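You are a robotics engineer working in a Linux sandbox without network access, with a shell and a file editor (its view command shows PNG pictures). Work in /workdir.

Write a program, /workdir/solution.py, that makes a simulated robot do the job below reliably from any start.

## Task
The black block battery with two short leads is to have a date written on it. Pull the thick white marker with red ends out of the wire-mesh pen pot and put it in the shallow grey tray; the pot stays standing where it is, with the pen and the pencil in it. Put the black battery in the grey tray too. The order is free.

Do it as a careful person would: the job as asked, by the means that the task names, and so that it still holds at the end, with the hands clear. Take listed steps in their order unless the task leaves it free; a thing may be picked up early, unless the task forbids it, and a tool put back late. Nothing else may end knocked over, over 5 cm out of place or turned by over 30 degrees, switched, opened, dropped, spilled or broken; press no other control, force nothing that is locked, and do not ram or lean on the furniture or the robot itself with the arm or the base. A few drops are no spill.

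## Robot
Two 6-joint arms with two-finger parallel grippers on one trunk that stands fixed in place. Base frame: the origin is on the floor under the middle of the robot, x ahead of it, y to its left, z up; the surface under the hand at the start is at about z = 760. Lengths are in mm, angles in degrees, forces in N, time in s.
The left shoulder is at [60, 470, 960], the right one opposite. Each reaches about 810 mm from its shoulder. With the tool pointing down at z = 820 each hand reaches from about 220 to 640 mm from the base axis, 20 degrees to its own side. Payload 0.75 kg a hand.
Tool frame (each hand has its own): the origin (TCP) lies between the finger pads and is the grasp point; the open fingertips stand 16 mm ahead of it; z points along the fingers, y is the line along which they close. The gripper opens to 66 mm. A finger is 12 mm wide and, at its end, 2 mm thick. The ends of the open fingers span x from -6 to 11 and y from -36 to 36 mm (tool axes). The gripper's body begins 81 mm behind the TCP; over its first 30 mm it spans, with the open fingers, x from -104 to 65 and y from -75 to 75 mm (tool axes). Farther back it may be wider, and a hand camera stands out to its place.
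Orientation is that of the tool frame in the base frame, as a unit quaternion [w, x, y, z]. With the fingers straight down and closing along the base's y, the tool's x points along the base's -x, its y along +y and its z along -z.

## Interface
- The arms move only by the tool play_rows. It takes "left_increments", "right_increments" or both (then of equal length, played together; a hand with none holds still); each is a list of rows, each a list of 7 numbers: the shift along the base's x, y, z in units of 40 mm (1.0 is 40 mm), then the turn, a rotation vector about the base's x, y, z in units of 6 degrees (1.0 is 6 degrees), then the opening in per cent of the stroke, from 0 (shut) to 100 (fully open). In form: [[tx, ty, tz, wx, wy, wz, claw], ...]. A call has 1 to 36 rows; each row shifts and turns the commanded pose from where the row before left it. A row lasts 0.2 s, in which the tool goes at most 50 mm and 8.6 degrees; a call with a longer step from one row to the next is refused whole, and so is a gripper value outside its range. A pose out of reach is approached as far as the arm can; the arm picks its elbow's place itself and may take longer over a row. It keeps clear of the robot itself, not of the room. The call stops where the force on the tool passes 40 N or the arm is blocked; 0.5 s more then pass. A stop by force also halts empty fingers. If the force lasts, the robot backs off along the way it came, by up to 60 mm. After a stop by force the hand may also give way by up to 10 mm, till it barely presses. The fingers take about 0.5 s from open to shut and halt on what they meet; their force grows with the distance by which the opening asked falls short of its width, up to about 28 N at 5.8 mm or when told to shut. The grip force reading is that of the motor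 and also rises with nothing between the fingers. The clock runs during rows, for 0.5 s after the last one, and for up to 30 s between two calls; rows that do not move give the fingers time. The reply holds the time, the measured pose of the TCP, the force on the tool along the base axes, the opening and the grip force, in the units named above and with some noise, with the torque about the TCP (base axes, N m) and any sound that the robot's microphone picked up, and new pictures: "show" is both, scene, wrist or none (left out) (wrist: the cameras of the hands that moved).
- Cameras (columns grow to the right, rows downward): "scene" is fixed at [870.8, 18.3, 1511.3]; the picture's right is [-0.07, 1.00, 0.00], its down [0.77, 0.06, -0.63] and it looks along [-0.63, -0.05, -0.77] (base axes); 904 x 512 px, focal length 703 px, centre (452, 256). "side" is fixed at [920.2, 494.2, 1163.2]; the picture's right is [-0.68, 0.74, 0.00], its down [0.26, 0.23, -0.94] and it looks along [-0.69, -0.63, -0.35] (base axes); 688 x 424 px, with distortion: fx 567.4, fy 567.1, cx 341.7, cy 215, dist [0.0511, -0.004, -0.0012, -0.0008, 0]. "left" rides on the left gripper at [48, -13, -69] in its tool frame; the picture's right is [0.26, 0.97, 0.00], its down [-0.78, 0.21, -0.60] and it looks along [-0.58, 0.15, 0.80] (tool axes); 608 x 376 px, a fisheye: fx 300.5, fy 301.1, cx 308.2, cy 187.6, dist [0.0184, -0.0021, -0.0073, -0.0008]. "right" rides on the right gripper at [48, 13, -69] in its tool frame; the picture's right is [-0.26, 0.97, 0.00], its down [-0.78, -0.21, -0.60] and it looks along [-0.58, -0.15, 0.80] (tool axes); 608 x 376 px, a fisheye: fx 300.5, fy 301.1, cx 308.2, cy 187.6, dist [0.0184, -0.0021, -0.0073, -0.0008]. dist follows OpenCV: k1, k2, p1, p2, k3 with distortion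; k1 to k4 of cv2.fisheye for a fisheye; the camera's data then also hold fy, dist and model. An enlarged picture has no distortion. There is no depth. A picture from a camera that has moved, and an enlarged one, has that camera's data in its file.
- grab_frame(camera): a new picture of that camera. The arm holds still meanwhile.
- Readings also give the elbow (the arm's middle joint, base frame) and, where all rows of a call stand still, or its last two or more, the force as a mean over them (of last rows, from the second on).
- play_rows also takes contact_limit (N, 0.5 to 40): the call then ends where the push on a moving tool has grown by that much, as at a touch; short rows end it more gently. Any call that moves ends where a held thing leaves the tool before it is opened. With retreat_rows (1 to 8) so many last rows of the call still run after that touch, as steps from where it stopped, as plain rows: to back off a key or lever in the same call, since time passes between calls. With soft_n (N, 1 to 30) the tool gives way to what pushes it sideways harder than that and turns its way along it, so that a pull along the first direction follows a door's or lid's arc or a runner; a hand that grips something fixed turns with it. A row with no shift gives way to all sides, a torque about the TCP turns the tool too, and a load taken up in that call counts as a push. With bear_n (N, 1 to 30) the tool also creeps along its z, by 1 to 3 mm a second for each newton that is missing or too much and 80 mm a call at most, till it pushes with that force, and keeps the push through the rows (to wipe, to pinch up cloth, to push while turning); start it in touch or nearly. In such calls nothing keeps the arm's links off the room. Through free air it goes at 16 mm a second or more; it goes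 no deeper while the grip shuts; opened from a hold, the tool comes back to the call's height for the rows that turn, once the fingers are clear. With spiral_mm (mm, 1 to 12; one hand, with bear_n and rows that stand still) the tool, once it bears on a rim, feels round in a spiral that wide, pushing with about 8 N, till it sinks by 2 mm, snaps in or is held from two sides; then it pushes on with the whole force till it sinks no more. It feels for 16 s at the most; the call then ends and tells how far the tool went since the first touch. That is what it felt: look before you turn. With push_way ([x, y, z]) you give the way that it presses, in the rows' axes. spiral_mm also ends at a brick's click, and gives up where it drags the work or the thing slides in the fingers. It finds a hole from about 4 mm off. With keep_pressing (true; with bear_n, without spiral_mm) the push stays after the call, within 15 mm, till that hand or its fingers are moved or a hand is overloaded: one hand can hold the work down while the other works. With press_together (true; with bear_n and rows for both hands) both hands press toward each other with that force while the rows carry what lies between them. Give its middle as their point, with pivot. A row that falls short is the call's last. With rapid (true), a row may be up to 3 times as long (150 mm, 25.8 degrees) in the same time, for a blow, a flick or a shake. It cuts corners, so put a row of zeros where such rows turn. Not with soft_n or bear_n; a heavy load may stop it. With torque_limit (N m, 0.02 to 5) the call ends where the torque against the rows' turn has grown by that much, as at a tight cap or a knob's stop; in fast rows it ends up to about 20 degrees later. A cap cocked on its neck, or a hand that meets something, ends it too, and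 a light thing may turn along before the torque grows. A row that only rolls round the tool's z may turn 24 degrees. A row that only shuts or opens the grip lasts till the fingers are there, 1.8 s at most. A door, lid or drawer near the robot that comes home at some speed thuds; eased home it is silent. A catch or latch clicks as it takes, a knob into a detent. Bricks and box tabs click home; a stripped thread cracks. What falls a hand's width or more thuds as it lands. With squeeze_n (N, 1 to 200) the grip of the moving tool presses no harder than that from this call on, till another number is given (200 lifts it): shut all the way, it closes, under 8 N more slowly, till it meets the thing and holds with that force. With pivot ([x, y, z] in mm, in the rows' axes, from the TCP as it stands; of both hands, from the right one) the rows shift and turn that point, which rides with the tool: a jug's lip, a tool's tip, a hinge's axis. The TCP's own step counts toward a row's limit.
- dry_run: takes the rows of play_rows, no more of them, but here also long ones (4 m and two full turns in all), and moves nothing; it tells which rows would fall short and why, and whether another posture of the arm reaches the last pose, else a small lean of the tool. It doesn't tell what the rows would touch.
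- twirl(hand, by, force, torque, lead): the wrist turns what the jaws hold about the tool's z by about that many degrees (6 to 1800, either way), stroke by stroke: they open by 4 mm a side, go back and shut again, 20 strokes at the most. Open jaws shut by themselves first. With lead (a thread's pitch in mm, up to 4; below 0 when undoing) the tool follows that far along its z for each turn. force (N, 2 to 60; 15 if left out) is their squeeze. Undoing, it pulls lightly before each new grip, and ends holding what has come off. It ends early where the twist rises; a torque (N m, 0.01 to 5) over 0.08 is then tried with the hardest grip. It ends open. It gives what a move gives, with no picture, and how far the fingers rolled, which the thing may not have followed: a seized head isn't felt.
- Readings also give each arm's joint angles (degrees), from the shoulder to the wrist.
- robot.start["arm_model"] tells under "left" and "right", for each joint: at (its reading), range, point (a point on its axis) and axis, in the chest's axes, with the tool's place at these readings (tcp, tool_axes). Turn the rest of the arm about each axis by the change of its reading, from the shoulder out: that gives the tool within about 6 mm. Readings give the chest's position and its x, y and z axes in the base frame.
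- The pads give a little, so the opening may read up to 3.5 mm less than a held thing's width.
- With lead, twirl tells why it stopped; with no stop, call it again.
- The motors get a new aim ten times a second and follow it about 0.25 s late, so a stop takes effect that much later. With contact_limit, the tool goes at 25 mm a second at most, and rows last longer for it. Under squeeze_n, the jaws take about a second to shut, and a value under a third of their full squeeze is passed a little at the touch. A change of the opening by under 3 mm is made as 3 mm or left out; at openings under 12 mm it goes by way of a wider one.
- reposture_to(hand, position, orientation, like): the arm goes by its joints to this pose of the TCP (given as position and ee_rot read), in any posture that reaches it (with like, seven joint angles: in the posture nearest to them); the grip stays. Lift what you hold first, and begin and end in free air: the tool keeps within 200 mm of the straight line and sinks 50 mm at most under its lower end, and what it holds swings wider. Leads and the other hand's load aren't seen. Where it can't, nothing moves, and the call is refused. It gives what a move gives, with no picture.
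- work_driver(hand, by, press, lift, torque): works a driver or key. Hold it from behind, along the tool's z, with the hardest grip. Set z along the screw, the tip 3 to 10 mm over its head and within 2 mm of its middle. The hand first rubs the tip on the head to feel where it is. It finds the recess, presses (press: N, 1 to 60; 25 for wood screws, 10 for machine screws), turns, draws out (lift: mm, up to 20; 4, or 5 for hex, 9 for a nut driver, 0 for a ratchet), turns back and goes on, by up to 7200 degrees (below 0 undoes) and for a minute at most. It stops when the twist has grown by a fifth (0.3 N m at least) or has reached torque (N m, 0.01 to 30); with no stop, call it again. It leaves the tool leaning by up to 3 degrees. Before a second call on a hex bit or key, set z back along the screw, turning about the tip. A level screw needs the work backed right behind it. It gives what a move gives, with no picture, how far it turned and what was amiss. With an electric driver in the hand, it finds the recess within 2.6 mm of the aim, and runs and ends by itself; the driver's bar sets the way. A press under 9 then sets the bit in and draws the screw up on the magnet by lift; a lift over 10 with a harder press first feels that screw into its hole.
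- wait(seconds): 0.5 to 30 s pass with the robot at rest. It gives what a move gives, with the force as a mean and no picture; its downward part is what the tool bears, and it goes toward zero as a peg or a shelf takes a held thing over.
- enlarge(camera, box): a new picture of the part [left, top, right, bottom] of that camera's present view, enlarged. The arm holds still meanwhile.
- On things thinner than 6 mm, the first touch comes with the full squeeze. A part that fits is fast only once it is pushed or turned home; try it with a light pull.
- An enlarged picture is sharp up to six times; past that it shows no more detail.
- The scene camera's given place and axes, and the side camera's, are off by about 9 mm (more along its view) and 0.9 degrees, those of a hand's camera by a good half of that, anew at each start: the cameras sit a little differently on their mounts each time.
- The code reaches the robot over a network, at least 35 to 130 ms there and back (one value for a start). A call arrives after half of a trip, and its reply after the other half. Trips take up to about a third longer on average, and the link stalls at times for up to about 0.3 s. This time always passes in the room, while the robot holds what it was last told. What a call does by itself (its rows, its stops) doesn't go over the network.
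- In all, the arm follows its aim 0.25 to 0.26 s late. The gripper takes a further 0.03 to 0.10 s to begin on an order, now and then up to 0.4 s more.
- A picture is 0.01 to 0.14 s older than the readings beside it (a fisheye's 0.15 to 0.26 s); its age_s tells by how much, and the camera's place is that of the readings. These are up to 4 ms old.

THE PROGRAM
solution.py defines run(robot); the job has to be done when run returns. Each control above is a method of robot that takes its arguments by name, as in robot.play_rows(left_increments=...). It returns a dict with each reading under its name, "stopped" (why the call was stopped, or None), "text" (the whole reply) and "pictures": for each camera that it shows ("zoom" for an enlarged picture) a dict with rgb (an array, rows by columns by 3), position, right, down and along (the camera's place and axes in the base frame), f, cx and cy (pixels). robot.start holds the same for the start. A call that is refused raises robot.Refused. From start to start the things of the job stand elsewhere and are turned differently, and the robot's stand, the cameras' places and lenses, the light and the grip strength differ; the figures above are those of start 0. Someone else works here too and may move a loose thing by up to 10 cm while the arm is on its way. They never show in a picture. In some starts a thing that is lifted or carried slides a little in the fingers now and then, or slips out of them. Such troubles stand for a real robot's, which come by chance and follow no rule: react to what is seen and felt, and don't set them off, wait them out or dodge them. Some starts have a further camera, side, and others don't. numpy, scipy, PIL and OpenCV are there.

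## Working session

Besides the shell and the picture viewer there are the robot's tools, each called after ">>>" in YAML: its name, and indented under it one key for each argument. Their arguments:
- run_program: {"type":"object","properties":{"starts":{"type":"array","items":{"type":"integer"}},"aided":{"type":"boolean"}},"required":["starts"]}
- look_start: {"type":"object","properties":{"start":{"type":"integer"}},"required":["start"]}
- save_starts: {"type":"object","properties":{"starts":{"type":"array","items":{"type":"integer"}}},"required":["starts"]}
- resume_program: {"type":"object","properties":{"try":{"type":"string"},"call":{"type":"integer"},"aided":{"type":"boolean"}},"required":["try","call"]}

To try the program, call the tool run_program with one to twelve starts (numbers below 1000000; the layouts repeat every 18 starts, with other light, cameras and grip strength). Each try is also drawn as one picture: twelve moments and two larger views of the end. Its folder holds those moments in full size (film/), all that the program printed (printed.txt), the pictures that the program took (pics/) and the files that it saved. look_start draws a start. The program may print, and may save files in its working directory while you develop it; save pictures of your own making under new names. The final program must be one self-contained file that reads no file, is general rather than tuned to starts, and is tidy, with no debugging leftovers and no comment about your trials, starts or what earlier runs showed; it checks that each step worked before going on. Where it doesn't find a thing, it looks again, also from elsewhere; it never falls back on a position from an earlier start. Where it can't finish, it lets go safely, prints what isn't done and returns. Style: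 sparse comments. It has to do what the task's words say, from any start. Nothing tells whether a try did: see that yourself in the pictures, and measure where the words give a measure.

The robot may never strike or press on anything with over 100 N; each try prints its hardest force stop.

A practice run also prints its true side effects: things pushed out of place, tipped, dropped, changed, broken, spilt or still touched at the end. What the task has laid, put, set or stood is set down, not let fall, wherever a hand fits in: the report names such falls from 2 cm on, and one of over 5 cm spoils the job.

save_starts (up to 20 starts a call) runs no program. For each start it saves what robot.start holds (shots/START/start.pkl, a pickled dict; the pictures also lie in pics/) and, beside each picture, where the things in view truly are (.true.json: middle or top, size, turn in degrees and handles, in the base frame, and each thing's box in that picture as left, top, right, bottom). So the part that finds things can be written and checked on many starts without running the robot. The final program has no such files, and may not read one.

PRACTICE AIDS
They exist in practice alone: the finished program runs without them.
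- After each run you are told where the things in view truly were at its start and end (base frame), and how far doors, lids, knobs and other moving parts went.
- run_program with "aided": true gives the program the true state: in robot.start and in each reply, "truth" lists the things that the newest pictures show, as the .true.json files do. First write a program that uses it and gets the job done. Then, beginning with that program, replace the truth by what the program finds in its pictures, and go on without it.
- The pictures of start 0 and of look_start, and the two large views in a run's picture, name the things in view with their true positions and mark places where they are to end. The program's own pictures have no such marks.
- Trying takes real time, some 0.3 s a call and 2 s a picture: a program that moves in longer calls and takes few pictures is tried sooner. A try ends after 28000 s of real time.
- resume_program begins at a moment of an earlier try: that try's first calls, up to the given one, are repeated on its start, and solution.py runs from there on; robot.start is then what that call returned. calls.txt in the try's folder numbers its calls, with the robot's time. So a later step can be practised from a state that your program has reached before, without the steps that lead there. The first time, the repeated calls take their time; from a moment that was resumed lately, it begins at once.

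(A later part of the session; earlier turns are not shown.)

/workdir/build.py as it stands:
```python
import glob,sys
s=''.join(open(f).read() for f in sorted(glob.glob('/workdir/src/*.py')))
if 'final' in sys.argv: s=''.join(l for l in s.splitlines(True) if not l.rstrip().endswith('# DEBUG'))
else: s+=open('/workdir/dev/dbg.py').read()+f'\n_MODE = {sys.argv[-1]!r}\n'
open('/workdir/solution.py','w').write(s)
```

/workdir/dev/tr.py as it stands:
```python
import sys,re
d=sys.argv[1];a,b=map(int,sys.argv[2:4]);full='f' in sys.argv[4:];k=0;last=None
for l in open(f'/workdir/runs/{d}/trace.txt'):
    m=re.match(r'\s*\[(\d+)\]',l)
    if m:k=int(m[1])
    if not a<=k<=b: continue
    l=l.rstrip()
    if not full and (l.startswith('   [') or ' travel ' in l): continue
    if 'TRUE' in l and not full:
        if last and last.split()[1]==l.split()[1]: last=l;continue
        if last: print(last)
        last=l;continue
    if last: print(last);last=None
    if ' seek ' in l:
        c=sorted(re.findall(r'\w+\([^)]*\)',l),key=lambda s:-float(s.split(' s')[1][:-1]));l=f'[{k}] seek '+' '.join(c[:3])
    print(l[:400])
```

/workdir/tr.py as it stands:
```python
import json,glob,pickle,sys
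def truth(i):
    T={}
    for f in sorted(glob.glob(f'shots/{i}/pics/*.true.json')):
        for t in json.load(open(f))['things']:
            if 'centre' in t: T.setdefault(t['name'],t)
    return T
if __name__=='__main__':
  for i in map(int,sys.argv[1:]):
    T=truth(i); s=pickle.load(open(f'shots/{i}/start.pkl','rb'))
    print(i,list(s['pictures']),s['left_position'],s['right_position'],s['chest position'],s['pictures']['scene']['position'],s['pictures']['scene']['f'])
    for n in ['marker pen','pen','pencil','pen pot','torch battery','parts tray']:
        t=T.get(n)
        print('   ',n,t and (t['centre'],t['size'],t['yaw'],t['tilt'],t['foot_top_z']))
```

>>> run_program:
  starts: [31000,31001,31002,31003,31004,31005,31006,31007,31008,31009,31010,31011]
  aided: false

```text
start 31000: the program ran to its end; ended at 224 s after 112 calls; force stops 0; side effects: none; picture: runs/023_start31000/film.png
truly, at the start (base frame, mm): marker pen middle [422.0, -83.0, 831.0], turned 17.0 degrees; parts tray top [391.0, 143.0, 764.0], turned 168.0 degrees; torch battery middle [452.0, -187.0, 770.0], turned -140.0 degrees; pen middle [419.0, -128.0, 835.0], turned 92.0 degrees; pencil middle [448.0, -116.0, 849.0], turned 151.0 degrees; parts tray middle [391.0, 143.0, 772.0], turned 168.0 degrees; pen pot middle [420.0, -100.0, 809.0], turned -90.0 degrees; torch tail cap middle [570.0, 220.0, 844.0], turned -90.0 degrees; pocket torch switch middle [555.0, 220.0, 802.0], slid to -0.0 (shut 0.0, open 6.0); pocket torch middle [570.0, 220.0, 798.0], turned -90.0 degrees; treble knob middle [549.0, 52.0, 771.0], turned to 50.0 degrees (shut -135.0, open 135.0); bass knob middle [554.0, 33.0, 771.0], turned to -0.0 degrees (shut -135.0, open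 135.0); volume knob middle [558.0, 14.0, 771.0], turned to 70.0 degrees (shut 0.0, open 270.0); amplifier middle [607.0, 45.0, 770.0], turned 103.0 degrees; cell tester sliding contact middle [590.0, 395.0, 790.0], slid to 0.0 (shut 0.0, open 12.0); cell tester middle [610.0, 355.0, 776.0], turned -90.0 degrees
truly, at the end (base frame, mm): marker pen middle [403.0, 162.0, 774.0], turned 157.0 degrees; parts tray top [390.0, 143.0, 764.0], turned 168.0 degrees; torch battery middle [346.0, 135.0, 774.0], turned 73.0 degrees; sponge middle [370.0, 600.0, 776.0]; block battery middle [505.0, -579.0, 768.0], turned 82.0 degrees; rechargeable cell middle [555.0, 560.0, 771.0], turned -95.0 degrees; rechargeable cell middle [555.0, 492.0, 771.0], turned -91.0 degrees; cell tray middle [585.0, 525.0, 767.0], turned -90.0 degrees; circuit board middle [605.0, -495.0, 767.0], turned -84.0 degrees; pen middle [419.0, -128.0, 835.0], turned 92.0 degrees; red probe middle [562.0, -616.0, 765.0], turned 90.0 degrees; cell tester sliding contact middle [590.0, 395.0, 790.0], slid to 0.0 (shut 0.0, open 12.0); rechargeable cell middle [611.0, 560.0, 771.0], turned -87.0 degrees; rechargeable cell middle [611.0, 492.0, 771.0], turned -83.0 degrees; pencil middle [448.0, -116.0, 849.0], turned 151.0 degrees; black probe middle [612.0, -616.0, 766.0], turned 90.0 degrees
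truly, parts that move: pocket torch switch slides from 0 (shut) to 6 (open) mm: -0 at the start, -0 to -0 on the way, -0 at the end; treble knob turns from -135 (shut) to 135 (open) degrees: 50 at the start, 50 to 50 on the way, 50 at the end; bass knob turns from -135 (shut) to 135 (open) degrees: -0 at the start, -0 to -0 on the way, -0 at the end; volume knob turns from 0 (shut) to 270 (open) degrees: 70 at the start, 70 to 70 on the way, 70 at the end; cell tester sliding contact slides from 0 (shut) to 12 (open) mm: 0 at the start, 0 to 0 on the way, 0 at the end; red clip jaw turns from 0 (shut) to 14 (open) degrees: -0 at the start, -0 to -0 on the way, -0 at the end; small black clip jaw turns from 0 (shut) to 14 (open) degrees: -0 at the start, -0 to -0 on the way, -0 at the end
Trying again: the battery is not before the fingers
Both lie in the tray.

start 31001: the program ran to its end; ended at 131 s after 66 calls; force stops 0; side effects: none; picture: runs/023_start31001/film.png
truly, at the start (base frame, mm): marker pen middle [422.0, -83.0, 831.0], turned 17.0 degrees; parts tray top [331.0, 86.0, 764.0], turned 174.0 degrees; torch battery middle [446.0, -185.0, 770.0], turned -150.0 degrees; pen middle [419.0, -128.0, 835.0], turned 92.0 degrees; pencil middle [448.0, -116.0, 849.0], turned 151.0 degrees; parts tray middle [331.0, 86.0, 772.0], turned 174.0 degrees; pen pot middle [420.0, -100.0, 809.0], turned -90.0 degrees; torch tail cap middle [570.0, 220.0, 844.0], turned -90.0 degrees; pocket torch switch middle [555.0, 220.0, 802.0], slid to -0.0 (shut 0.0, open 6.0); treble knob middle [549.0, 52.0, 771.0], turned to 50.0 degrees (shut -135.0, open 135.0); bass knob middle [554.0, 33.0, 771.0], turned to -0.0 degrees (shut -135.0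, open 135.0); pocket torch middle [570.0, 220.0, 798.0], turned -90.0 degrees; volume knob middle [558.0, 14.0, 771.0], turned to 70.0 degrees (shut 0.0, open 270.0); amplifier middle [607.0, 45.0, 770.0], turned 102.0 degrees; torch reflector middle [611.0, -257.0, 777.0], turned -58.0 degrees; amplifier power plug middle [663.0, 81.0, 770.0], turned 102.0 degrees
truly, at the end (base frame, mm): marker pen middle [334.0, 63.0, 774.0], turned -17.0 degrees; parts tray top [325.0, 82.0, 764.0], turned 174.0 degrees; torch battery middle [377.0, 89.0, 774.0], turned -150.0 degrees; block battery middle [505.0, -579.0, 768.0], turned 82.0 degrees; stylus middle [520.0, -401.0, 764.0], turned 75.0 degrees; circuit board middle [605.0, -495.0, 767.0], turned -84.0 degrees; red probe middle [562.0, -616.0, 765.0], turned 90.0 degrees; pen middle [419.0, -128.0, 835.0], turned 92.0 degrees; torch tail cap middle [570.0, 220.0, 844.0], turned -90.0 degrees; pencil middle [448.0, -116.0, 849.0], turned 151.0 degrees; black probe middle [612.0, -616.0, 766.0], turned 90.0 degrees; pocket torch middle [570.0, 220.0, 798.0], turned -90.0 degrees; torch reflector middle [611.0, -257.0, 777.0], turned -58.0 degrees
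truly, parts that move: pocket torch switch slides from 0 (shut) to 6 (open) mm: -0 at the start, -0 to -0 on the way, -0 at the end; treble knob turns from -135 (shut) to 135 (open) degrees: 50 at the start, 50 to 50 on the way, 50 at the end; bass knob turns from -135 (shut) to 135 (open) degrees: -0 at the start, -0 to -0 on the way, -0 at the end; volume knob turns from 0 (shut) to 270 (open) degrees: 70 at the start, 70 to 70 on the way, 70 at the end; cell tester sliding contact slides from 0 (shut) to 12 (open) mm: 0 at the start, 0 to 0 on the way, 0 at the end; red clip jaw turns from 0 (shut) to 14 (open) degrees: -0 at the start, -0 to -0 on the way, -0 at the end
Both lie in the tray.

start 31002: the program ran to its end; ended at 184 s after 89 calls; force stops 0; side effects: none; picture: runs/023_start31002/film.png
truly, at the start (base frame, mm): marker pen middle [472.0, 16.0, 831.0], turned 17.0 degrees; parts tray top [387.0, 215.0, 764.0], turned -58.0 degrees; torch battery middle [435.0, -149.0, 770.0], turned -129.0 degrees; pen middle [469.0, -28.0, 835.0], turned 92.0 degrees; pencil middle [498.0, -16.0, 849.0], turned 151.0 degrees; pen pot middle [470.0, 0.0, 809.0], turned -90.0 degrees; parts tray middle [387.0, 215.0, 772.0], turned -58.0 degrees; stylus middle [570.0, -301.0, 764.0], turned 75.0 degrees; torch tail cap middle [620.0, 320.0, 844.0], turned -90.0 degrees; volume knob middle [608.0, 114.0, 771.0], turned to 70.0 degrees (shut 0.0, open 270.0); torch reflector middle [661.0, -157.0, 777.0], turned -58.0 degrees; bass knob middle [604.0, 133.0, 771.0], turned to -0.0 degrees (shut -135.0, open 135.0); phone middle [651.0, 36.0, 764.0], turned -78.0 degrees; treble knob middle [599.0, 152.0, 771.0], turned to 50.0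 degrees (shut -135.0, open 135.0); pocket torch switch middle [605.0, 320.0, 802.0], slid to -0.0 (shut 0.0, open 6.0); red clip jaw middle [680.0, -79.0, 767.0], turned to -0.0 degrees (shut 0.0, open 14.0)
truly, at the end (base frame, mm): marker pen middle [368.0, 208.0, 774.0], turned 134.0 degrees; parts tray top [390.0, 221.0, 764.0], turned -58.0 degrees; torch battery middle [392.0, 245.0, 774.0], turned -143.0 degrees; block battery middle [555.0, -479.0, 768.0], turned 82.0 degrees; stylus middle [570.0, -301.0, 764.0], turned 75.0 degrees; red probe middle [612.0, -516.0, 765.0], turned 90.0 degrees; sponge middle [420.0, 700.0, 776.0]
truly, parts that move: volume knob turns from 0 (shut) to 270 (open) degrees: 70 at the start, 70 to 70 on the way, 70 at the end; bass knob turns from -135 (shut) to 135 (open) degrees: -0 at the start, -0 to -0 on the way, -0 at the end; treble knob turns from -135 (shut) to 135 (open) degrees: 50 at the start, 50 to 50 on the way, 50 at the end; pocket torch switch slides from 0 (shut) to 6 (open) mm: -0 at the start, -0 to -0 on the way, -0 at the end; red clip jaw turns from 0 (shut) to 14 (open) degrees: -0 at the start, -0 to -0 on the way, -0 at the end
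Both lie in the tray.

start 31003: the program ran to its end; ended at 200 s after 93 calls; force stops 0; side effects: none; picture: runs/023_start31003/film.png
truly, at the start (base frame, mm): marker pen middle [472.0, 67.0, 831.0], turned 17.0 degrees; parts tray top [434.0, 201.0, 764.0], turned 176.0 degrees; torch battery middle [481.0, -175.0, 770.0], turned 175.0 degrees; pen middle [469.0, 22.0, 835.0], turned 92.0 degrees; pencil middle [498.0, 34.0, 849.0], turned 151.0 degrees; pen pot middle [470.0, 50.0, 809.0], turned -90.0 degrees; parts tray middle [434.0, 201.0, 772.0], turned 176.0 degrees; stylus middle [570.0, -250.0, 764.0], turned 75.0 degrees; torch reflector middle [661.0, -107.0, 777.0], turned -58.0 degrees; treble knob middle [599.0, 202.0, 771.0], turned to 50.0 degrees (shut -135.0, open 135.0); bass knob middle [604.0, 183.0, 771.0], turned to -0.0 degrees (shut -135.0, open 135.0); black lamp wire middle [689.0, -87.0, 782.0]; volume knob middle [608.0, 164.0, 771.0], turned to 70.0 degrees (shut 0.0, open 270.0); yellow lamp wire middle [695.0, -97.0, 779.0]; switch cap middle [688.0, -115.0, 761.0], turned -132.0 degrees; red lamp wire middle [698.0, -100.0, 781.0]
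truly, at the end (base frame, mm): marker pen middle [441.0, 179.0, 774.0], turned -164.0 degrees; parts tray top [433.0, 201.0, 764.0], turned 176.0 degrees; torch battery middle [395.0, 216.0, 774.0], turned 89.0 degrees; block battery middle [555.0, -429.0, 768.0], turned 82.0 degrees; glass fuse middle [556.0, -510.0, 763.0], turned -75.0 degrees; torch tail cap middle [620.0, 370.0, 844.0], turned -90.0 degrees; pocket torch switch middle [605.0, 370.0, 802.0], slid to -0.0 (shut 0.0, open 6.0); stylus middle [570.0, -250.0, 764.0], turned 75.0 degrees; red probe middle [612.0, -466.0, 765.0], turned 90.0 degrees; pocket torch middle [620.0, 370.0, 798.0], turned -90.0 degrees; cell tester middle [660.0, 505.0, 776.0], turned -90.0 degrees
truly, parts that move: treble knob turns from -135 (shut) to 135 (open) degrees: 50 at the start, 50 to 50 on the way, 50 at the end; bass knob turns from -135 (shut) to 135 (open) degrees: -0 at the start, -0 to -0 on the way, -0 at the end; volume knob turns from 0 (shut) to 270 (open) degrees: 70 at the start, 70 to 70 on the way, 70 at the end; red clip jaw turns from 0 (shut) to 14 (open) degrees: -0 at the start, -0 to -0 on the way, -0 at the end; pocket torch switch slides from 0 (shut) to 6 (open) mm: -0 at the start, -0 to -0 on the way, -0 at the end; cell tester sliding contact slides from 0 (shut) to 12 (open) mm: 0 at the start, 0 to 0 on the way, 0 at the end
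Both lie in the tray.

start 31004: the program ran to its end; ended at 266 s after 134 calls; force stops 0; side effects: none; picture: runs/023_start31004/film.png
truly, at the start (base frame, mm): marker pen middle [472.0, -83.0, 831.0], turned 17.0 degrees; parts tray top [393.0, 167.0, 764.0], turned 136.0 degrees; torch battery middle [383.0, -153.0, 770.0], turned -136.0 degrees; pen middle [469.0, -128.0, 835.0], turned 92.0 degrees; pencil middle [498.0, -116.0, 849.0], turned 151.0 degrees; pen pot middle [470.0, -100.0, 809.0], turned -90.0 degrees; parts tray middle [393.0, 167.0, 772.0], turned 136.0 degrees; torch tail cap middle [620.0, 220.0, 844.0], turned -90.0 degrees; pocket torch switch middle [605.0, 220.0, 802.0], slid to -0.0 (shut 0.0, open 6.0); treble knob middle [599.0, 52.0, 771.0], turned to 50.0 degrees (shut -135.0, open 135.0); bass knob middle [604.0, 33.0, 771.0], turned to -0.0 degrees (shut -135.0, open 135.0); pocket torch middle [620.0, 220.0, 798.0], turned -90.0 degrees; volume knob middle [608.0, 14.0, 771.0], turned to 70.0 degrees (shut 0.0, open 270.0); phone middle [651.0, -63.0, 764.0], turned -78.0 degrees; amplifier middle [657.0, 45.0, 770.0], turned 103.0 degrees; torch reflector middle [661.0, -257.0, 777.0], turned -58.0 degrees
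truly, at the end (base frame, mm): marker pen middle [411.0, 175.0, 774.0], turned -38.0 degrees; parts tray top [391.0, 167.0, 764.0], turned 136.0 degrees; torch battery middle [391.0, 125.0, 774.0], turned -129.0 degrees; stylus middle [570.0, -400.0, 764.0], turned 75.0 degrees; block battery middle [555.0, -579.0, 768.0], turned 82.0 degrees; rechargeable cell middle [605.0, 560.0, 771.0], turned -95.0 degrees; rechargeable cell middle [605.0, 492.0, 771.0], turned -91.0 degrees; pen middle [469.0, -127.0, 835.0], turned 98.0 degrees; cell tray middle [635.0, 525.0, 767.0], turned -90.0 degrees; pencil middle [496.0, -115.0, 849.0], turned 151.0 degrees; circuit board middle [655.0, -495.0, 767.0], turned -84.0 degrees; cell tester sliding contact middle [640.0, 395.0, 790.0], slid to 0.0 (shut 0.0, open 12.0); red probe middle [612.0, -616.0, 765.0], turned 90.0 degrees
truly, parts that move: pocket torch switch slides from 0 (shut) to 6 (open) mm: -0 at the start, -0 to -0 on the way, -0 at the end; treble knob turns from -135 (shut) to 135 (open) degrees: 50 at the start, 50 to 50 on the way, 50 at the end; bass knob turns from -135 (shut) to 135 (open) degrees: -0 at the start, -0 to -0 on the way, -0 at the end; volume knob turns from 0 (shut) to 270 (open) degrees: 70 at the start, 70 to 70 on the way, 70 at the end; red clip jaw turns from 0 (shut) to 14 (open) degrees: -0 at the start, -0 to -0 on the way, -0 at the end; cell tester sliding contact slides from 0 (shut) to 12 (open) mm: 0 at the start, 0 to 0 on the way, 0 at the end
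Trying again: the battery has slipped out of the fingers
Trying again: the battery did not come to rest where it should
Both lie in the tray.

start 31005: the program ran to its end; ended at 188 s after 102 calls; force stops 0; side effects: none; picture: runs/023_start31005/film.png
truly, at the start (base frame, mm): marker pen middle [499.0, 664.0, 831.0], turned 62.0 degrees; parts tray top [272.0, 757.0, 764.0], turned 97.0 degrees; torch battery middle [661.0, 472.0, 770.0], turned 98.0 degrees; parts tray middle [272.0, 757.0, 772.0], turned 97.0 degrees; torch tail cap middle [389.0, 983.0, 844.0], turned -45.0 degrees; pocket torch middle [389.0, 983.0, 798.0], turned -45.0 degrees; cell tester sliding contact middle [279.0, 1121.0, 790.0], slid to 0.0 (shut 0.0, open 12.0); treble knob middle [493.0, 850.0, 771.0], turned to 50.0 degrees (shut -135.0, open 135.0); cell tester middle [322.0, 1107.0, 776.0], turned -45.0 degrees; bass knob middle [509.0, 839.0, 771.0], turned to -0.0 degrees (shut -135.0, open 135.0); sponge middle [-21.0, 1110.0, 776.0]; rechargeable cell middle [186.0, 1165.0, 771.0], turned -46.0 degrees; volume knob middle [526.0, 829.0, 771.0], turned to 70.0 degrees (shut 0.0, open 270.0); pen pot middle [509.0, 651.0, 809.0], turned -45.0 degrees; pencil middle [540.0, 659.0, 849.0], turned -164.0 degrees; pen middle [528.0, 630.0, 835.0], turned 137.0 degrees
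truly, at the end (base frame, mm): marker pen middle [249.0, 749.0, 774.0], turned 105.0 degrees; parts tray top [269.0, 754.0, 764.0], turned 96.0 degrees; torch battery middle [271.0, 801.0, 774.0], turned 97.0 degrees; pen middle [528.0, 630.0, 835.0], turned 137.0 degrees; pencil middle [540.0, 659.0, 849.0], turned -164.0 degrees; pen pot middle [509.0, 651.0, 809.0], turned -45.0 degrees
truly, parts that move: cell tester sliding contact slides from 0 (shut) to 12 (open) mm: 0 at the start, 0 to 0 on the way, 0 at the end; treble knob turns from -135 (shut) to 135 (open) degrees: 50 at the start, 50 to 50 on the way, 50 at the end; bass knob turns from -135 (shut) to 135 (open) degrees: -0 at the start, -0 to -0 on the way, -0 at the end; volume knob turns from 0 (shut) to 270 (open) degrees: 70 at the start, 70 to 70 on the way, 70 at the end; red clip jaw turns from 0 (shut) to 14 (open) degrees: -0 at the start, -0 to -0 on the way, -0 at the end; pocket torch switch slides from 0 (shut) to 6 (open) mm: -0 at the start, -0 to -0 on the way, -0 at the end
Trying again: the battery is not before the fingers
Trying again: the battery is not before the fingers
Trying again: the battery did not come to rest where it should
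Both lie in the tray.

start 31006: the program ran to its end; ended at 199 s after 102 calls; force stops 0; side effects: none; picture: runs/023_start31006/film.png
truly, at the start (base frame, mm): marker pen middle [522.0, 16.0, 831.0], turned 17.0 degrees; parts tray top [449.0, 204.0, 764.0], turned -122.0 degrees; torch battery middle [445.0, -150.0, 770.0], turned -88.0 degrees; pen middle [519.0, -28.0, 835.0], turned 92.0 degrees; pencil middle [548.0, -16.0, 849.0], turned 151.0 degrees; parts tray middle [449.0, 204.0, 772.0], turned -122.0 degrees; pen pot middle [520.0, 0.0, 809.0], turned -90.0 degrees; torch tail cap middle [670.0, 320.0, 844.0], turned -90.0 degrees; pocket torch switch middle [655.0, 320.0, 802.0], slid to -0.0 (shut 0.0, open 6.0); treble knob middle [649.0, 152.0, 771.0], turned to 50.0 degrees (shut -135.0, open 135.0); bass knob middle [654.0, 133.0, 771.0], turned to -0.0 degrees (shut -135.0, open 135.0); volume knob middle [658.0, 114.0, 771.0], turned to 70.0 degrees (shut 0.0, open 270.0); pocket torch middle [670.0, 320.0, 798.0], turned -90.0 degrees; stylus middle [620.0, -301.0, 764.0], turned 75.0 degrees; amplifier middle [707.0, 145.0, 770.0], turned 102.0 degrees; torch reflector middle [711.0, -157.0, 777.0], turned -58.0 degrees
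truly, at the end (base frame, mm): marker pen middle [398.0, 214.0, 774.0], turned 66.0 degrees; parts tray top [449.0, 204.0, 764.0], turned -122.0 degrees; torch battery middle [471.0, 181.0, 774.0], turned -27.0 degrees; block battery middle [605.0, -479.0, 768.0], turned 82.0 degrees; stylus middle [620.0, -301.0, 764.0], turned 75.0 degrees
truly, parts that move: pocket torch switch slides from 0 (shut) to 6 (open) mm: -0 at the start, -0 to -0 on the way, -0 at the end; treble knob turns from -135 (shut) to 135 (open) degrees: 50 at the start, 50 to 50 on the way, 50 at the end; bass knob turns from -135 (shut) to 135 (open) degrees: -0 at the start, -0 to -0 on the way, -0 at the end; volume knob turns from 0 (shut) to 270 (open) degrees: 70 at the start, 70 to 70 on the way, 70 at the end; red clip jaw turns from 0 (shut) to 14 (open) degrees: -0 at the start, -0 to -0 on the way, -0 at the end
Both lie in the tray.

start 31007: the program ran to its end; ended at 249 s after 113 calls; force stops 0; side effects: none; picture: runs/023_start31007/film.png
truly, at the start (base frame, mm): marker pen middle [422.0, 17.0, 831.0], turned 17.0 degrees; parts tray top [374.0, 152.0, 764.0], turned 172.0 degrees; torch battery middle [471.0, -134.0, 770.0], turned -126.0 degrees; pen middle [419.0, -28.0, 835.0], turned 92.0 degrees; pencil middle [448.0, -16.0, 849.0], turned 151.0 degrees; pen pot middle [420.0, 0.0, 809.0], turned -90.0 degrees; parts tray middle [374.0, 152.0, 772.0], turned 172.0 degrees; torch reflector middle [611.0, -157.0, 777.0], turned -58.0 degrees; stylus middle [520.0, -300.0, 764.0], turned 75.0 degrees; red clip jaw middle [630.0, -78.0, 767.0], turned to -0.0 degrees (shut 0.0, open 14.0); treble knob middle [549.0, 152.0, 771.0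], turned to 50.0 degrees (shut -135.0, open 135.0); black lamp wire middle [639.0, -137.0, 782.0]; red clip middle [629.0, -79.0, 764.0], turned 164.0 degrees; torch tail cap middle [570.0, 320.0, 844.0], turned -90.0 degrees; bass knob middle [554.0, 133.0, 771.0], turned to -0.0 degrees (shut -135.0, open 135.0); phone middle [601.0, 37.0, 764.0], turned -78.0 degrees
truly, at the end (base frame, mm): marker pen middle [371.0, 120.0, 774.0], turned -172.0 degrees; parts tray top [373.0, 153.0, 764.0], turned 172.0 degrees; torch battery middle [322.0, 191.0, 774.0], turned 73.0 degrees; sponge middle [370.0, 700.0, 776.0]; block battery middle [505.0, -479.0, 768.0], turned 82.0 degrees; stylus middle [520.0, -300.0, 764.0], turned 75.0 degrees; glass fuse middle [506.0, -560.0, 763.0], turned -75.0 degrees; torch tail cap middle [570.0, 320.0, 844.0], turned -90.0 degrees; red probe middle [562.0, -516.0, 765.0], turned 90.0 degrees; circuit board middle [605.0, -395.0, 767.0], turned -84.0 degrees; pocket torch switch middle [555.0, 320.0, 802.0], slid to -0.0 (shut 0.0, open 6.0); cell tester middle [610.0, 455.0, 776.0], turned -90.0 degrees; pocket torch middle [570.0, 320.0, 798.0], turned -90.0 degrees; black probe middle [612.0, -516.0, 766.0], turned 90.0 degrees; pen middle [419.0, -28.0, 835.0], turned 92.0 degrees
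truly, parts that move: red clip jaw turns from 0 (shut) to 14 (open) degrees: -0 at the start, -0 to -0 on the way, -0 at the end; treble knob turns from -135 (shut) to 135 (open) degrees: 50 at the start, 50 to 50 on the way, 50 at the end; bass knob turns from -135 (shut) to 135 (open) degrees: -0 at the start, -0 to -0 on the way, -0 at the end; phone power button slides from 0 (shut) to 0 (open) mm: -0 at the start, -0 to -0 on the way, -0 at the end; pocket torch switch slides from 0 (shut) to 6 (open) mm: -0 at the start, -0 to -0 on the way, -0 at the end; volume knob turns from 0 (shut) to 270 (open) degrees: 70 at the start, 70 to 70 on the way, 70 at the end
Trying again: the battery is not before the fingers
Both lie in the tray.

start 31008: the program ran to its end; ended at 230 s after 112 calls; force stops 1, the hardest at 40 N; side effects: none; picture: runs/023_start31008/film.png
truly, at the start (base frame, mm): marker pen middle [472.0, 17.0, 831.0], turned 17.0 degrees; parts tray top [411.0, 194.0, 764.0], turned -92.0 degrees; torch battery middle [477.0, -130.0, 770.0], turned -4.0 degrees; pen middle [469.0, -28.0, 835.0], turned 92.0 degrees; pencil middle [498.0, -16.0, 849.0], turned 151.0 degrees; pen pot middle [470.0, 0.0, 809.0], turned -90.0 degrees; parts tray middle [411.0, 194.0, 772.0], turned -92.0 degrees; stylus middle [570.0, -300.0, 764.0], turned 75.0 degrees; treble knob middle [599.0, 152.0, 771.0], turned to 50.0 degrees (shut -135.0, open 135.0); bass knob middle [604.0, 133.0, 771.0], turned to -0.0 degrees (shut -135.0, open 135.0); volume knob middle [608.0, 114.0, 771.0], turned to 70.0 degrees (shut 0.0, open 270.0); torch reflector middle [661.0, -157.0, 777.0], turned -58.0 degrees; torch tail cap middle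 [620.0, 320.0, 844.0], turned -90.0 degrees; pocket torch switch middle [605.0, 320.0, 802.0], slid to -0.0 (shut 0.0, open 6.0); black lamp wire middle [689.0, -137.0, 782.0]; red clip jaw middle [680.0, -78.0, 767.0], turned to -0.0 degrees (shut 0.0, open 14.0)
truly, at the end (base frame, mm): marker pen middle [379.0, 196.0, 774.0], turned -97.0 degrees; parts tray top [411.0, 194.0, 764.0], turned -92.0 degrees; torch battery middle [434.0, 177.0, 774.0], turned -4.0 degrees; sponge middle [420.0, 700.0, 776.0]; block battery middle [555.0, -479.0, 768.0], turned 82.0 degrees; stylus middle [570.0, -300.0, 764.0], turned 75.0 degrees; rechargeable cell middle [605.0, 592.0, 771.0], turned -91.0 degrees; cell tester sliding contact middle [640.0, 495.0, 790.0], slid to 0.0 (shut 0.0, open 12.0); rechargeable cell middle [605.0, 660.0, 771.0], turned -95.0 degrees; torch tail cap middle [620.0, 320.0, 844.0], turned -90.0 degrees; pocket torch switch middle [605.0, 320.0, 802.0], slid to -0.0 (shut 0.0, open 6.0); cell tray middle [635.0, 625.0, 767.0], turned -90.0 degrees; circuit board middle [655.0, -395.0, 767.0], turned -84.0 degrees; parts tray middle [411.0, 194.0, 772.0], turned -92.0 degrees; rechargeable cell middle [661.0, 592.0, 771.0], turned -83.0 degrees; cell tester middle [660.0, 455.0, 776.0], turned -90.0 degrees
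truly, parts that move: treble knob turns from -135 (shut) to 135 (open) degrees: 50 at the start, 50 to 50 on the way, 50 at the end; bass knob turns from -135 (shut) to 135 (open) degrees: -0 at the start, -0 to -0 on the way, -0 at the end; volume knob turns from 0 (shut) to 270 (open) degrees: 70 at the start, 70 to 70 on the way, 70 at the end; pocket torch switch slides from 0 (shut) to 6 (open) mm: -0 at the start, -0 to -0 on the way, -0 at the end; red clip jaw turns from 0 (shut) to 14 (open) degrees: -0 at the start, -0 to -0 on the way, -0 at the end; cell tester sliding contact slides from 0 (shut) to 12 (open) mm: 0 at the start, 0 to 0 on the way, 0 at the end; torch slide switch slides from 0 (shut) to 4 (open) mm: 0 at the start, 0 to 0 on the way, 0 at the end
Trying again: the fingers did not close on the battery
Both lie in the tray.

start 31009: the program ran to its end; ended at 166 s after 79 calls; force stops 0; side effects: none; picture: runs/023_start31009/film.png
truly, at the start (base frame, mm): marker pen middle [422.0, -33.0, 831.0], turned 17.0 degrees; parts tray top [326.0, 136.0, 764.0], turned 123.0 degrees; torch battery middle [472.0, -151.0, 770.0], turned -115.0 degrees; parts tray middle [326.0, 136.0, 772.0], turned 123.0 degrees; pen middle [419.0, -78.0, 835.0], turned 92.0 degrees; pencil middle [448.0, -66.0, 849.0], turned 151.0 degrees; pen pot middle [420.0, -50.0, 809.0], turned -90.0 degrees; torch tail cap middle [570.0, 270.0, 844.0], turned -90.0 degrees; treble knob middle [549.0, 102.0, 771.0], turned to 50.0 degrees (shut -135.0, open 135.0); pocket torch switch middle [555.0, 270.0, 802.0], slid to -0.0 (shut 0.0, open 6.0); bass knob middle [554.0, 83.0, 771.0], turned to -0.0 degrees (shut -135.0, open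 135.0); volume knob middle [558.0, 64.0, 771.0], turned to 70.0 degrees (shut 0.0, open 270.0); pocket torch middle [570.0, 270.0, 798.0], turned -90.0 degrees; amplifier middle [607.0, 95.0, 770.0], turned 102.0 degrees; stylus middle [520.0, -351.0, 764.0], turned 75.0 degrees; phone middle [601.0, -14.0, 764.0], turned -78.0 degrees
truly, at the end (base frame, mm): marker pen middle [335.0, 158.0, 774.0], turned -45.0 degrees; parts tray top [324.0, 139.0, 764.0], turned 123.0 degrees; torch battery middle [332.0, 81.0, 774.0], turned -147.0 degrees; sponge middle [370.0, 650.0, 776.0]; stylus middle [520.0, -351.0, 764.0], turned 75.0 degrees; block battery middle [505.0, -529.0, 768.0], turned 82.0 degrees; rechargeable cell middle [555.0, 542.0, 771.0], turned -91.0 degrees; rechargeable cell middle [555.0, 610.0, 771.0], turned -95.0 degrees; cell tester sliding contact middle [590.0, 445.0, 790.0], slid to 0.0 (shut 0.0, open 12.0); pen middle [417.0, -77.0, 835.0], turned 98.0 degrees; cell tray middle [585.0, 575.0, 767.0], turned -90.0 degrees; circuit board middle [605.0, -445.0, 767.0], turned -84.0 degrees; pencil middle [445.0, -64.0, 849.0], turned 154.0 degrees; red probe middle [562.0, -566.0, 765.0], turned 90.0 degrees; rechargeable cell middle [611.0, 542.0, 771.0], turned -83.0 degrees; rechargeable cell middle [611.0, 610.0, 771.0], turned -87.0 degrees
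truly, parts that move: treble knob turns from -135 (shut) to 135 (open) degrees: 50 at the start, 50 to 50 on the way, 50 at the end; pocket torch switch slides from 0 (shut) to 6 (open) mm: -0 at the start, -0 to -0 on the way, -0 at the end; bass knob turns from -135 (shut) to 135 (open) degrees: -0 at the start, -0 to -0 on the way, -0 at the end; volume knob turns from 0 (shut) to 270 (open) degrees: 70 at the start, 70 to 70 on the way, 70 at the end; cell tester sliding contact slides from 0 (shut) to 12 (open) mm: 0 at the start, 0 to 0 on the way, 0 at the end; red clip jaw turns from 0 (shut) to 14 (open) degrees: -0 at the start, -0 to -0 on the way, -0 at the end
Trying again: the battery is not before the fingers
Both lie in the tray.

start 31010: the program ran to its end; ended at 247 s after 117 calls; force stops 0; side effects: none; picture: runs/023_start31010/film.png
truly, at the start (base frame, mm): marker pen middle [422.0, -83.0, 831.0], turned 17.0 degrees; parts tray top [410.0, 135.0, 764.0], turned -50.0 degrees; torch battery middle [390.0, -196.0, 770.0], turned -157.0 degrees; pencil middle [448.0, -116.0, 849.0], turned 151.0 degrees; pen middle [419.0, -128.0, 835.0], turned 92.0 degrees; parts tray middle [410.0, 135.0, 772.0], turned -50.0 degrees; pen pot middle [420.0, -100.0, 809.0], turned -90.0 degrees; torch tail cap middle [570.0, 220.0, 844.0], turned -90.0 degrees; pocket torch switch middle [555.0, 220.0, 802.0], slid to -0.0 (shut 0.0, open 6.0); pocket torch middle [570.0, 220.0, 798.0], turned -90.0 degrees; treble knob middle [549.0, 52.0, 771.0], turned to 50.0 degrees (shut -135.0, open 135.0); torch reflector middle [611.0, -257.0, 777.0], turned -58.0 degrees; stylus middle [520.0, -400.0, 764.0], turned 75.0 degrees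; bass knob middle [554.0, 33.0, 771.0], turned to -0.0 degrees (shut -135.0, open 135.0); volume knob middle [558.0, 14.0, 771.0], turned to 70.0 degrees (shut 0.0, open 270.0); black lamp wire middle [639.0, -237.0, 782.0]
truly, at the end (base frame, mm): marker pen middle [383.0, 125.0, 774.0], turned 142.0 degrees; parts tray top [409.0, 136.0, 764.0], turned -50.0 degrees; torch battery middle [406.0, 186.0, 774.0], turned 41.0 degrees; stylus middle [520.0, -400.0, 764.0], turned 75.0 degrees; block battery middle [505.0, -579.0, 768.0], turned 82.0 degrees; circuit board middle [605.0, -495.0, 767.0], turned -84.0 degrees; pen middle [419.0, -128.0, 835.0], turned 92.0 degrees; red probe middle [562.0, -616.0, 765.0], turned 90.0 degrees; sponge middle [370.0, 600.0, 776.0]; pencil middle [448.0, -116.0, 849.0], turned 151.0 degrees; black probe middle [612.0, -616.0, 766.0], turned 90.0 degrees
truly, parts that move: pocket torch switch slides from 0 (shut) to 6 (open) mm: -0 at the start, -0 to -0 on the way, -0 at the end; treble knob turns from -135 (shut) to 135 (open) degrees: 50 at the start, 50 to 50 on the way, 50 at the end; bass knob turns from -135 (shut) to 135 (open) degrees: -0 at the start, -0 to -0 on the way, -0 at the end; volume knob turns from 0 (shut) to 270 (open) degrees: 70 at the start, 70 to 70 on the way, 70 at the end; red clip jaw turns from 0 (shut) to 14 (open) degrees: -0 at the start, -0 to -0 on the way, -0 at the end; phone power button slides from 0 (shut) to 0 (open) mm: -0 at the start, -0 to -0 on the way, -0 at the end; cell tester sliding contact slides from 0 (shut) to 12 (open) mm: 0 at the start, 0 to 0 on the way, 0 at the end
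Trying again: the battery is not before the fingers
Trying again: the battery did not come to rest where it should
Both lie in the tray.

start 31011: the program ran to its end; ended at 203 s after 93 calls; force stops 0; side effects: none; picture: runs/023_start31011/film.png
truly, at the start (base frame, mm): marker pen middle [422.0, -83.0, 831.0], turned 17.0 degrees; parts tray top [390.0, 178.0, 764.0], turned -49.0 degrees; torch battery middle [329.0, -169.0, 770.0], turned 105.0 degrees; pencil middle [448.0, -116.0, 849.0], turned 151.0 degrees; pen middle [419.0, -128.0, 835.0], turned 92.0 degrees; pen pot middle [420.0, -100.0, 809.0], turned -90.0 degrees; parts tray middle [390.0, 178.0, 772.0], turned -49.0 degrees; torch reflector middle [611.0, -257.0, 777.0], turned -58.0 degrees; torch tail cap middle [570.0, 220.0, 844.0], turned -90.0 degrees; black lamp wire middle [639.0, -237.0, 782.0]; red clip jaw middle [630.0, -179.0, 767.0], turned to -0.0 degrees (shut 0.0, open 14.0); stylus middle [520.0, -401.0, 764.0], turned 75.0 degrees; red clip middle [629.0, -179.0, 764.0], turned 164.0 degrees; yellow lamp wire middle [645.0, -247.0, 779.0]; red lamp wire middle [648.0, -250.0, 781.0]; red torch lead middle [650.0, -206.0, 775.0]
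truly, at the end (base frame, mm): marker pen middle [404.0, 200.0, 774.0], turned -44.0 degrees; parts tray top [387.0, 180.0, 764.0], turned -48.0 degrees; torch battery middle [387.0, 141.0, 774.0], turned -144.0 degrees; stylus middle [520.0, -401.0, 764.0], turned 75.0 degrees; block battery middle [505.0, -579.0, 768.0], turned 82.0 degrees; sponge middle [370.0, 600.0, 776.0]; circuit board middle [605.0, -495.0, 767.0], turned -84.0 degrees; red probe middle [562.0, -616.0, 765.0], turned 90.0 degrees; pen middle [419.0, -128.0, 835.0], turned 92.0 degrees; pencil middle [448.0, -116.0, 849.0], turned 151.0 degrees; black probe middle [612.0, -616.0, 766.0], turned 90.0 degrees
truly, parts that move: red clip jaw turns from 0 (shut) to 14 (open) degrees: -0 at the start, -0 to -0 on the way, -0 at the end; volume knob turns from 0 (shut) to 270 (open) degrees: 70 at the start, 70 to 70 on the way, 70 at the end; phone power button slides from 0 (shut) to 0 (open) mm: -0 at the start, -0 to -0 on the way, -0 at the end; bass knob turns from -135 (shut) to 135 (open) degrees: -0 at the start, -0 to -0 on the way, -0 at the end; treble knob turns from -135 (shut) to 135 (open) degrees: 50 at the start, 50 to 50 on the way, 50 at the end; pocket torch switch slides from 0 (shut) to 6 (open) mm: -0 at the start, -0 to -0 on the way, -0 at the end; cell tester sliding contact slides from 0 (shut) to 12 (open) mm: 0 at the start, 0 to 0 on the way, 0 at the end
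Both lie in the tray.
```

```bash
cd /workdir/runs/023_start31008; ls; ls pics | head -50; cut -c1-260 calls.txt | head -45
```

```text
calls.txt
film
film.png
pics
printed.txt
solution.py
000_left.json
000_left.png
000_right.json
000_right.png
000_scene.json
000_scene.png
000_side.json
000_side.png
004_scene.json
004_scene.png
005_zoom.json
005_zoom.png
006_zoom.json
006_zoom.png
009_right.json
009_right.png
013_right.json
013_right.png
015_right.json
015_right.png
026_scene.json
026_scene.png
027_zoom.json
027_zoom.png
028_zoom.json
028_zoom.png
031_right.json
031_right.png
036_right.json
036_right.png
038_right.json
038_right.png
050_right.json
050_right.png
063_scene.json
063_scene.png
064_zoom.json
064_zoom.png
065_zoom.json
065_zoom.png
069_left.json
069_left.png
073_left.json
073_left.png
076_left.json
076_left.png
086_left.json
086_left.png
101_scene.json
101_scene.png
1 3.8 s play_rows
2 7.8 s play_rows
3 7.8 s grab_frame
4 8.1 s enlarge
5 10.7 s enlarge
6 16.2 s play_rows
7 16.9 s play_rows
8 21.4 s play_rows
9 22.5 s play_rows
10 23.3 s play_rows
11 25.1 s play_rows
12 25.8 s play_rows
13 29.4 s play_rows
14 33.0 s play_rows
15 33.7 s play_rows
16 34.7 s play_rows
17 36.0 s play_rows
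18 38.1 s play_rows
19 42.0 s play_rows
20 42.0 s grab_frame
21 42.2 s enlarge
22 44.4 s enlarge
23 49.6 s play_rows
24 50.4 s play_rows
25 54.1 s play_rows
26 55.5 s play_rows
27 56.4 s play_rows
28 57.1 s play_rows
29 59.1 s play_rows
30 59.9 s play_rows
31 63.5 s play_rows
32 67.0 s play_rows
33 68.4 s play_rows
34 69.8 s play_rows
35 70.9 s play_rows
36 76.7 s play_rows
37 77.8 s play_rows
38 78.9 s play_rows
39 79.7 s play_rows
40 80.7 s play_rows
41 82.0 s play_rows
42 82.9 s play_rows
43 86.5 s play_rows
44 90.0 s play_rows
45 91.0 s play_rows
```

View /workdir/runs/023_start31008/film.png

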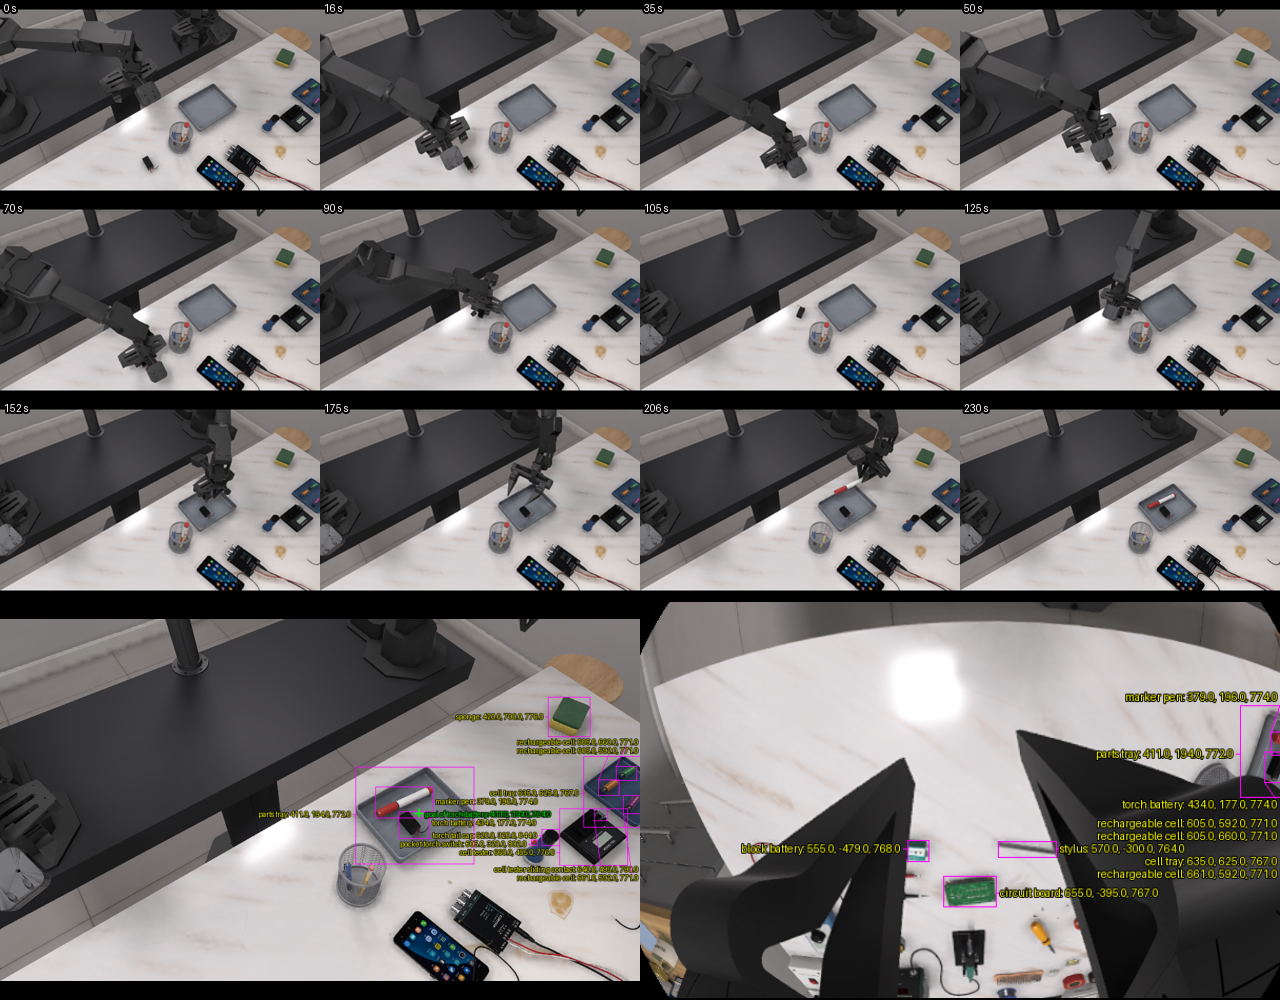

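```bash
cd /workdir; python build.py; cat dev/dbg.py | head -80; cat dev/tq.py
```

```text
# ---- practice only
import pickle as _pickle, time as _time
_LOG = []
_STATE = {}
np.set_printoptions(suppress=True, linewidth=200)


_print = print


def _note(*a):
    with open("trace.txt", "a") as f:
        _print(*a, file=f)


def print(*a):
    _print(f"[{len(_LOG)}]", *a)
    _note(f"[{len(_LOG)}] !!", *a)


def debug(*a):
    _note(f"[{len(_LOG)}]", *a)


def show(t):
    yaw = np.degrees(np.arctan2(t.axis[1], t.axis[0]))
    return f"{t.kind.name}({t.centre[0]:.0f},{t.centre[1]:.0f},{t.centre[2]:.0f} yaw{yaw:.0f} el{np.degrees(np.arcsin(np.clip(t.axis[2], -1, 1))):.0f} s{t.score:.2f})"


def trace(arm, goal):
    r = _STATE.get("last")
    if r and not r.get("pictures"):
        _note(f"   [{len(_LOG)}] t{r['time']} {arm.side} at", arm.pose[:3, 3].round(1), "err", (arm.pose - goal)[:3, 3].round(1), turn_between(goal, arm.pose).round(1),
              "F", r[arm.side + "_force"], "w", arm.width, "sl", arm.slack(arm.pose).round(), (arm.stopped or "").replace("the force on the tool changed by as much as was asked; the commanded pose now", "TOUCH")[:60], *[l for l in r["text"].splitlines() if "sound" in l or "hear" in l])


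class watched:
    def __init__(self, robot):
        self._robot, self.start, self.Refused = robot, robot.start, robot.Refused
        self._known = {}
        self._keep("start", {}, robot.start)

    def _keep(self, name, args, r):
        slim = {k: v for k, v in r.items() if k != "pictures"}
        slim["pictures"] = {c: {k: v for k, v in p.items() if k != "rgb"} for c, p in r.get("pictures", {}).items()}
        with open("log.pkl", "ab") as f:
            _pickle.dump((name, args, slim), f)
        _STATE["last"] = r
        if "left_gripper_width" in r:
            _STATE["read"] = r
        _STATE.setdefault("seed", int(r["pictures"]["scene"]["position"][0] * 10) if name == "start" else 0)
        truth = r.get("truth") or []
        for t in truth.get("things", []) if isinstance(truth, dict) else truth:
            if t["name"] in ("torch battery", "marker pen", "pen pot", "parts tray") and "centre" in t:
                c = np.array(t["centre"])
                if norm(c - self._known.get(t["name"], 0)) > 2:
                    self._known[t["name"]] = c
                    _note(f"      TRUE {t['name']}", c, "yaw", t.get("yaw"), "tilt", t.get("tilt"))

    def __getattr__(self, name):
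        def call(**args):
            if _MODE == "slip" and name == "play_rows":
                args = _inject(args)
            r = getattr(self._robot, name)(**args)
            _LOG.append(name)
            self._keep(name, args, r)
            return r
        return call


def _inject(args):
    key = [k for k in args if k.endswith("increments")][0]
    side, rows, last = key.split("_")[0], args[key], _STATE["read"]
    rng = np.random.default_rng(abs(_STATE["seed"]))
    lo, hi, n = (12, 18, rng.integers(2, 11)) if rng.random() < 0.3 else (19, 24, rng.integers(1, 12))
    if _STATE.get("slipped") or len(rows) < 2 or "bear_n" in args or not (rows[0][6] == 0 and lo < last[side + "_gripper_width"] < hi):
        return args
    _STATE["n"] = _STATE.get("n", 0) + 1 + (len(rows) > 7)
import sys,re,subprocess
o=subprocess.run(['python','/workdir/dev/tr.py',*sys.argv[1:4]],capture_output=True,text=True).stdout
for l in o.splitlines():
    if ' mount ' in l: continue
    if ' seen ' in l: l=' '.join([re.match(r'\[\d+\] seen \w+',l)[0]]+[x for x in re.findall(r'\w+\([^)]*\)',l) if re.match(sys.argv[4] if len(sys.argv)>4 else 'marker',x)])
    print(re.sub(r' +',' ',l)[:170])
```

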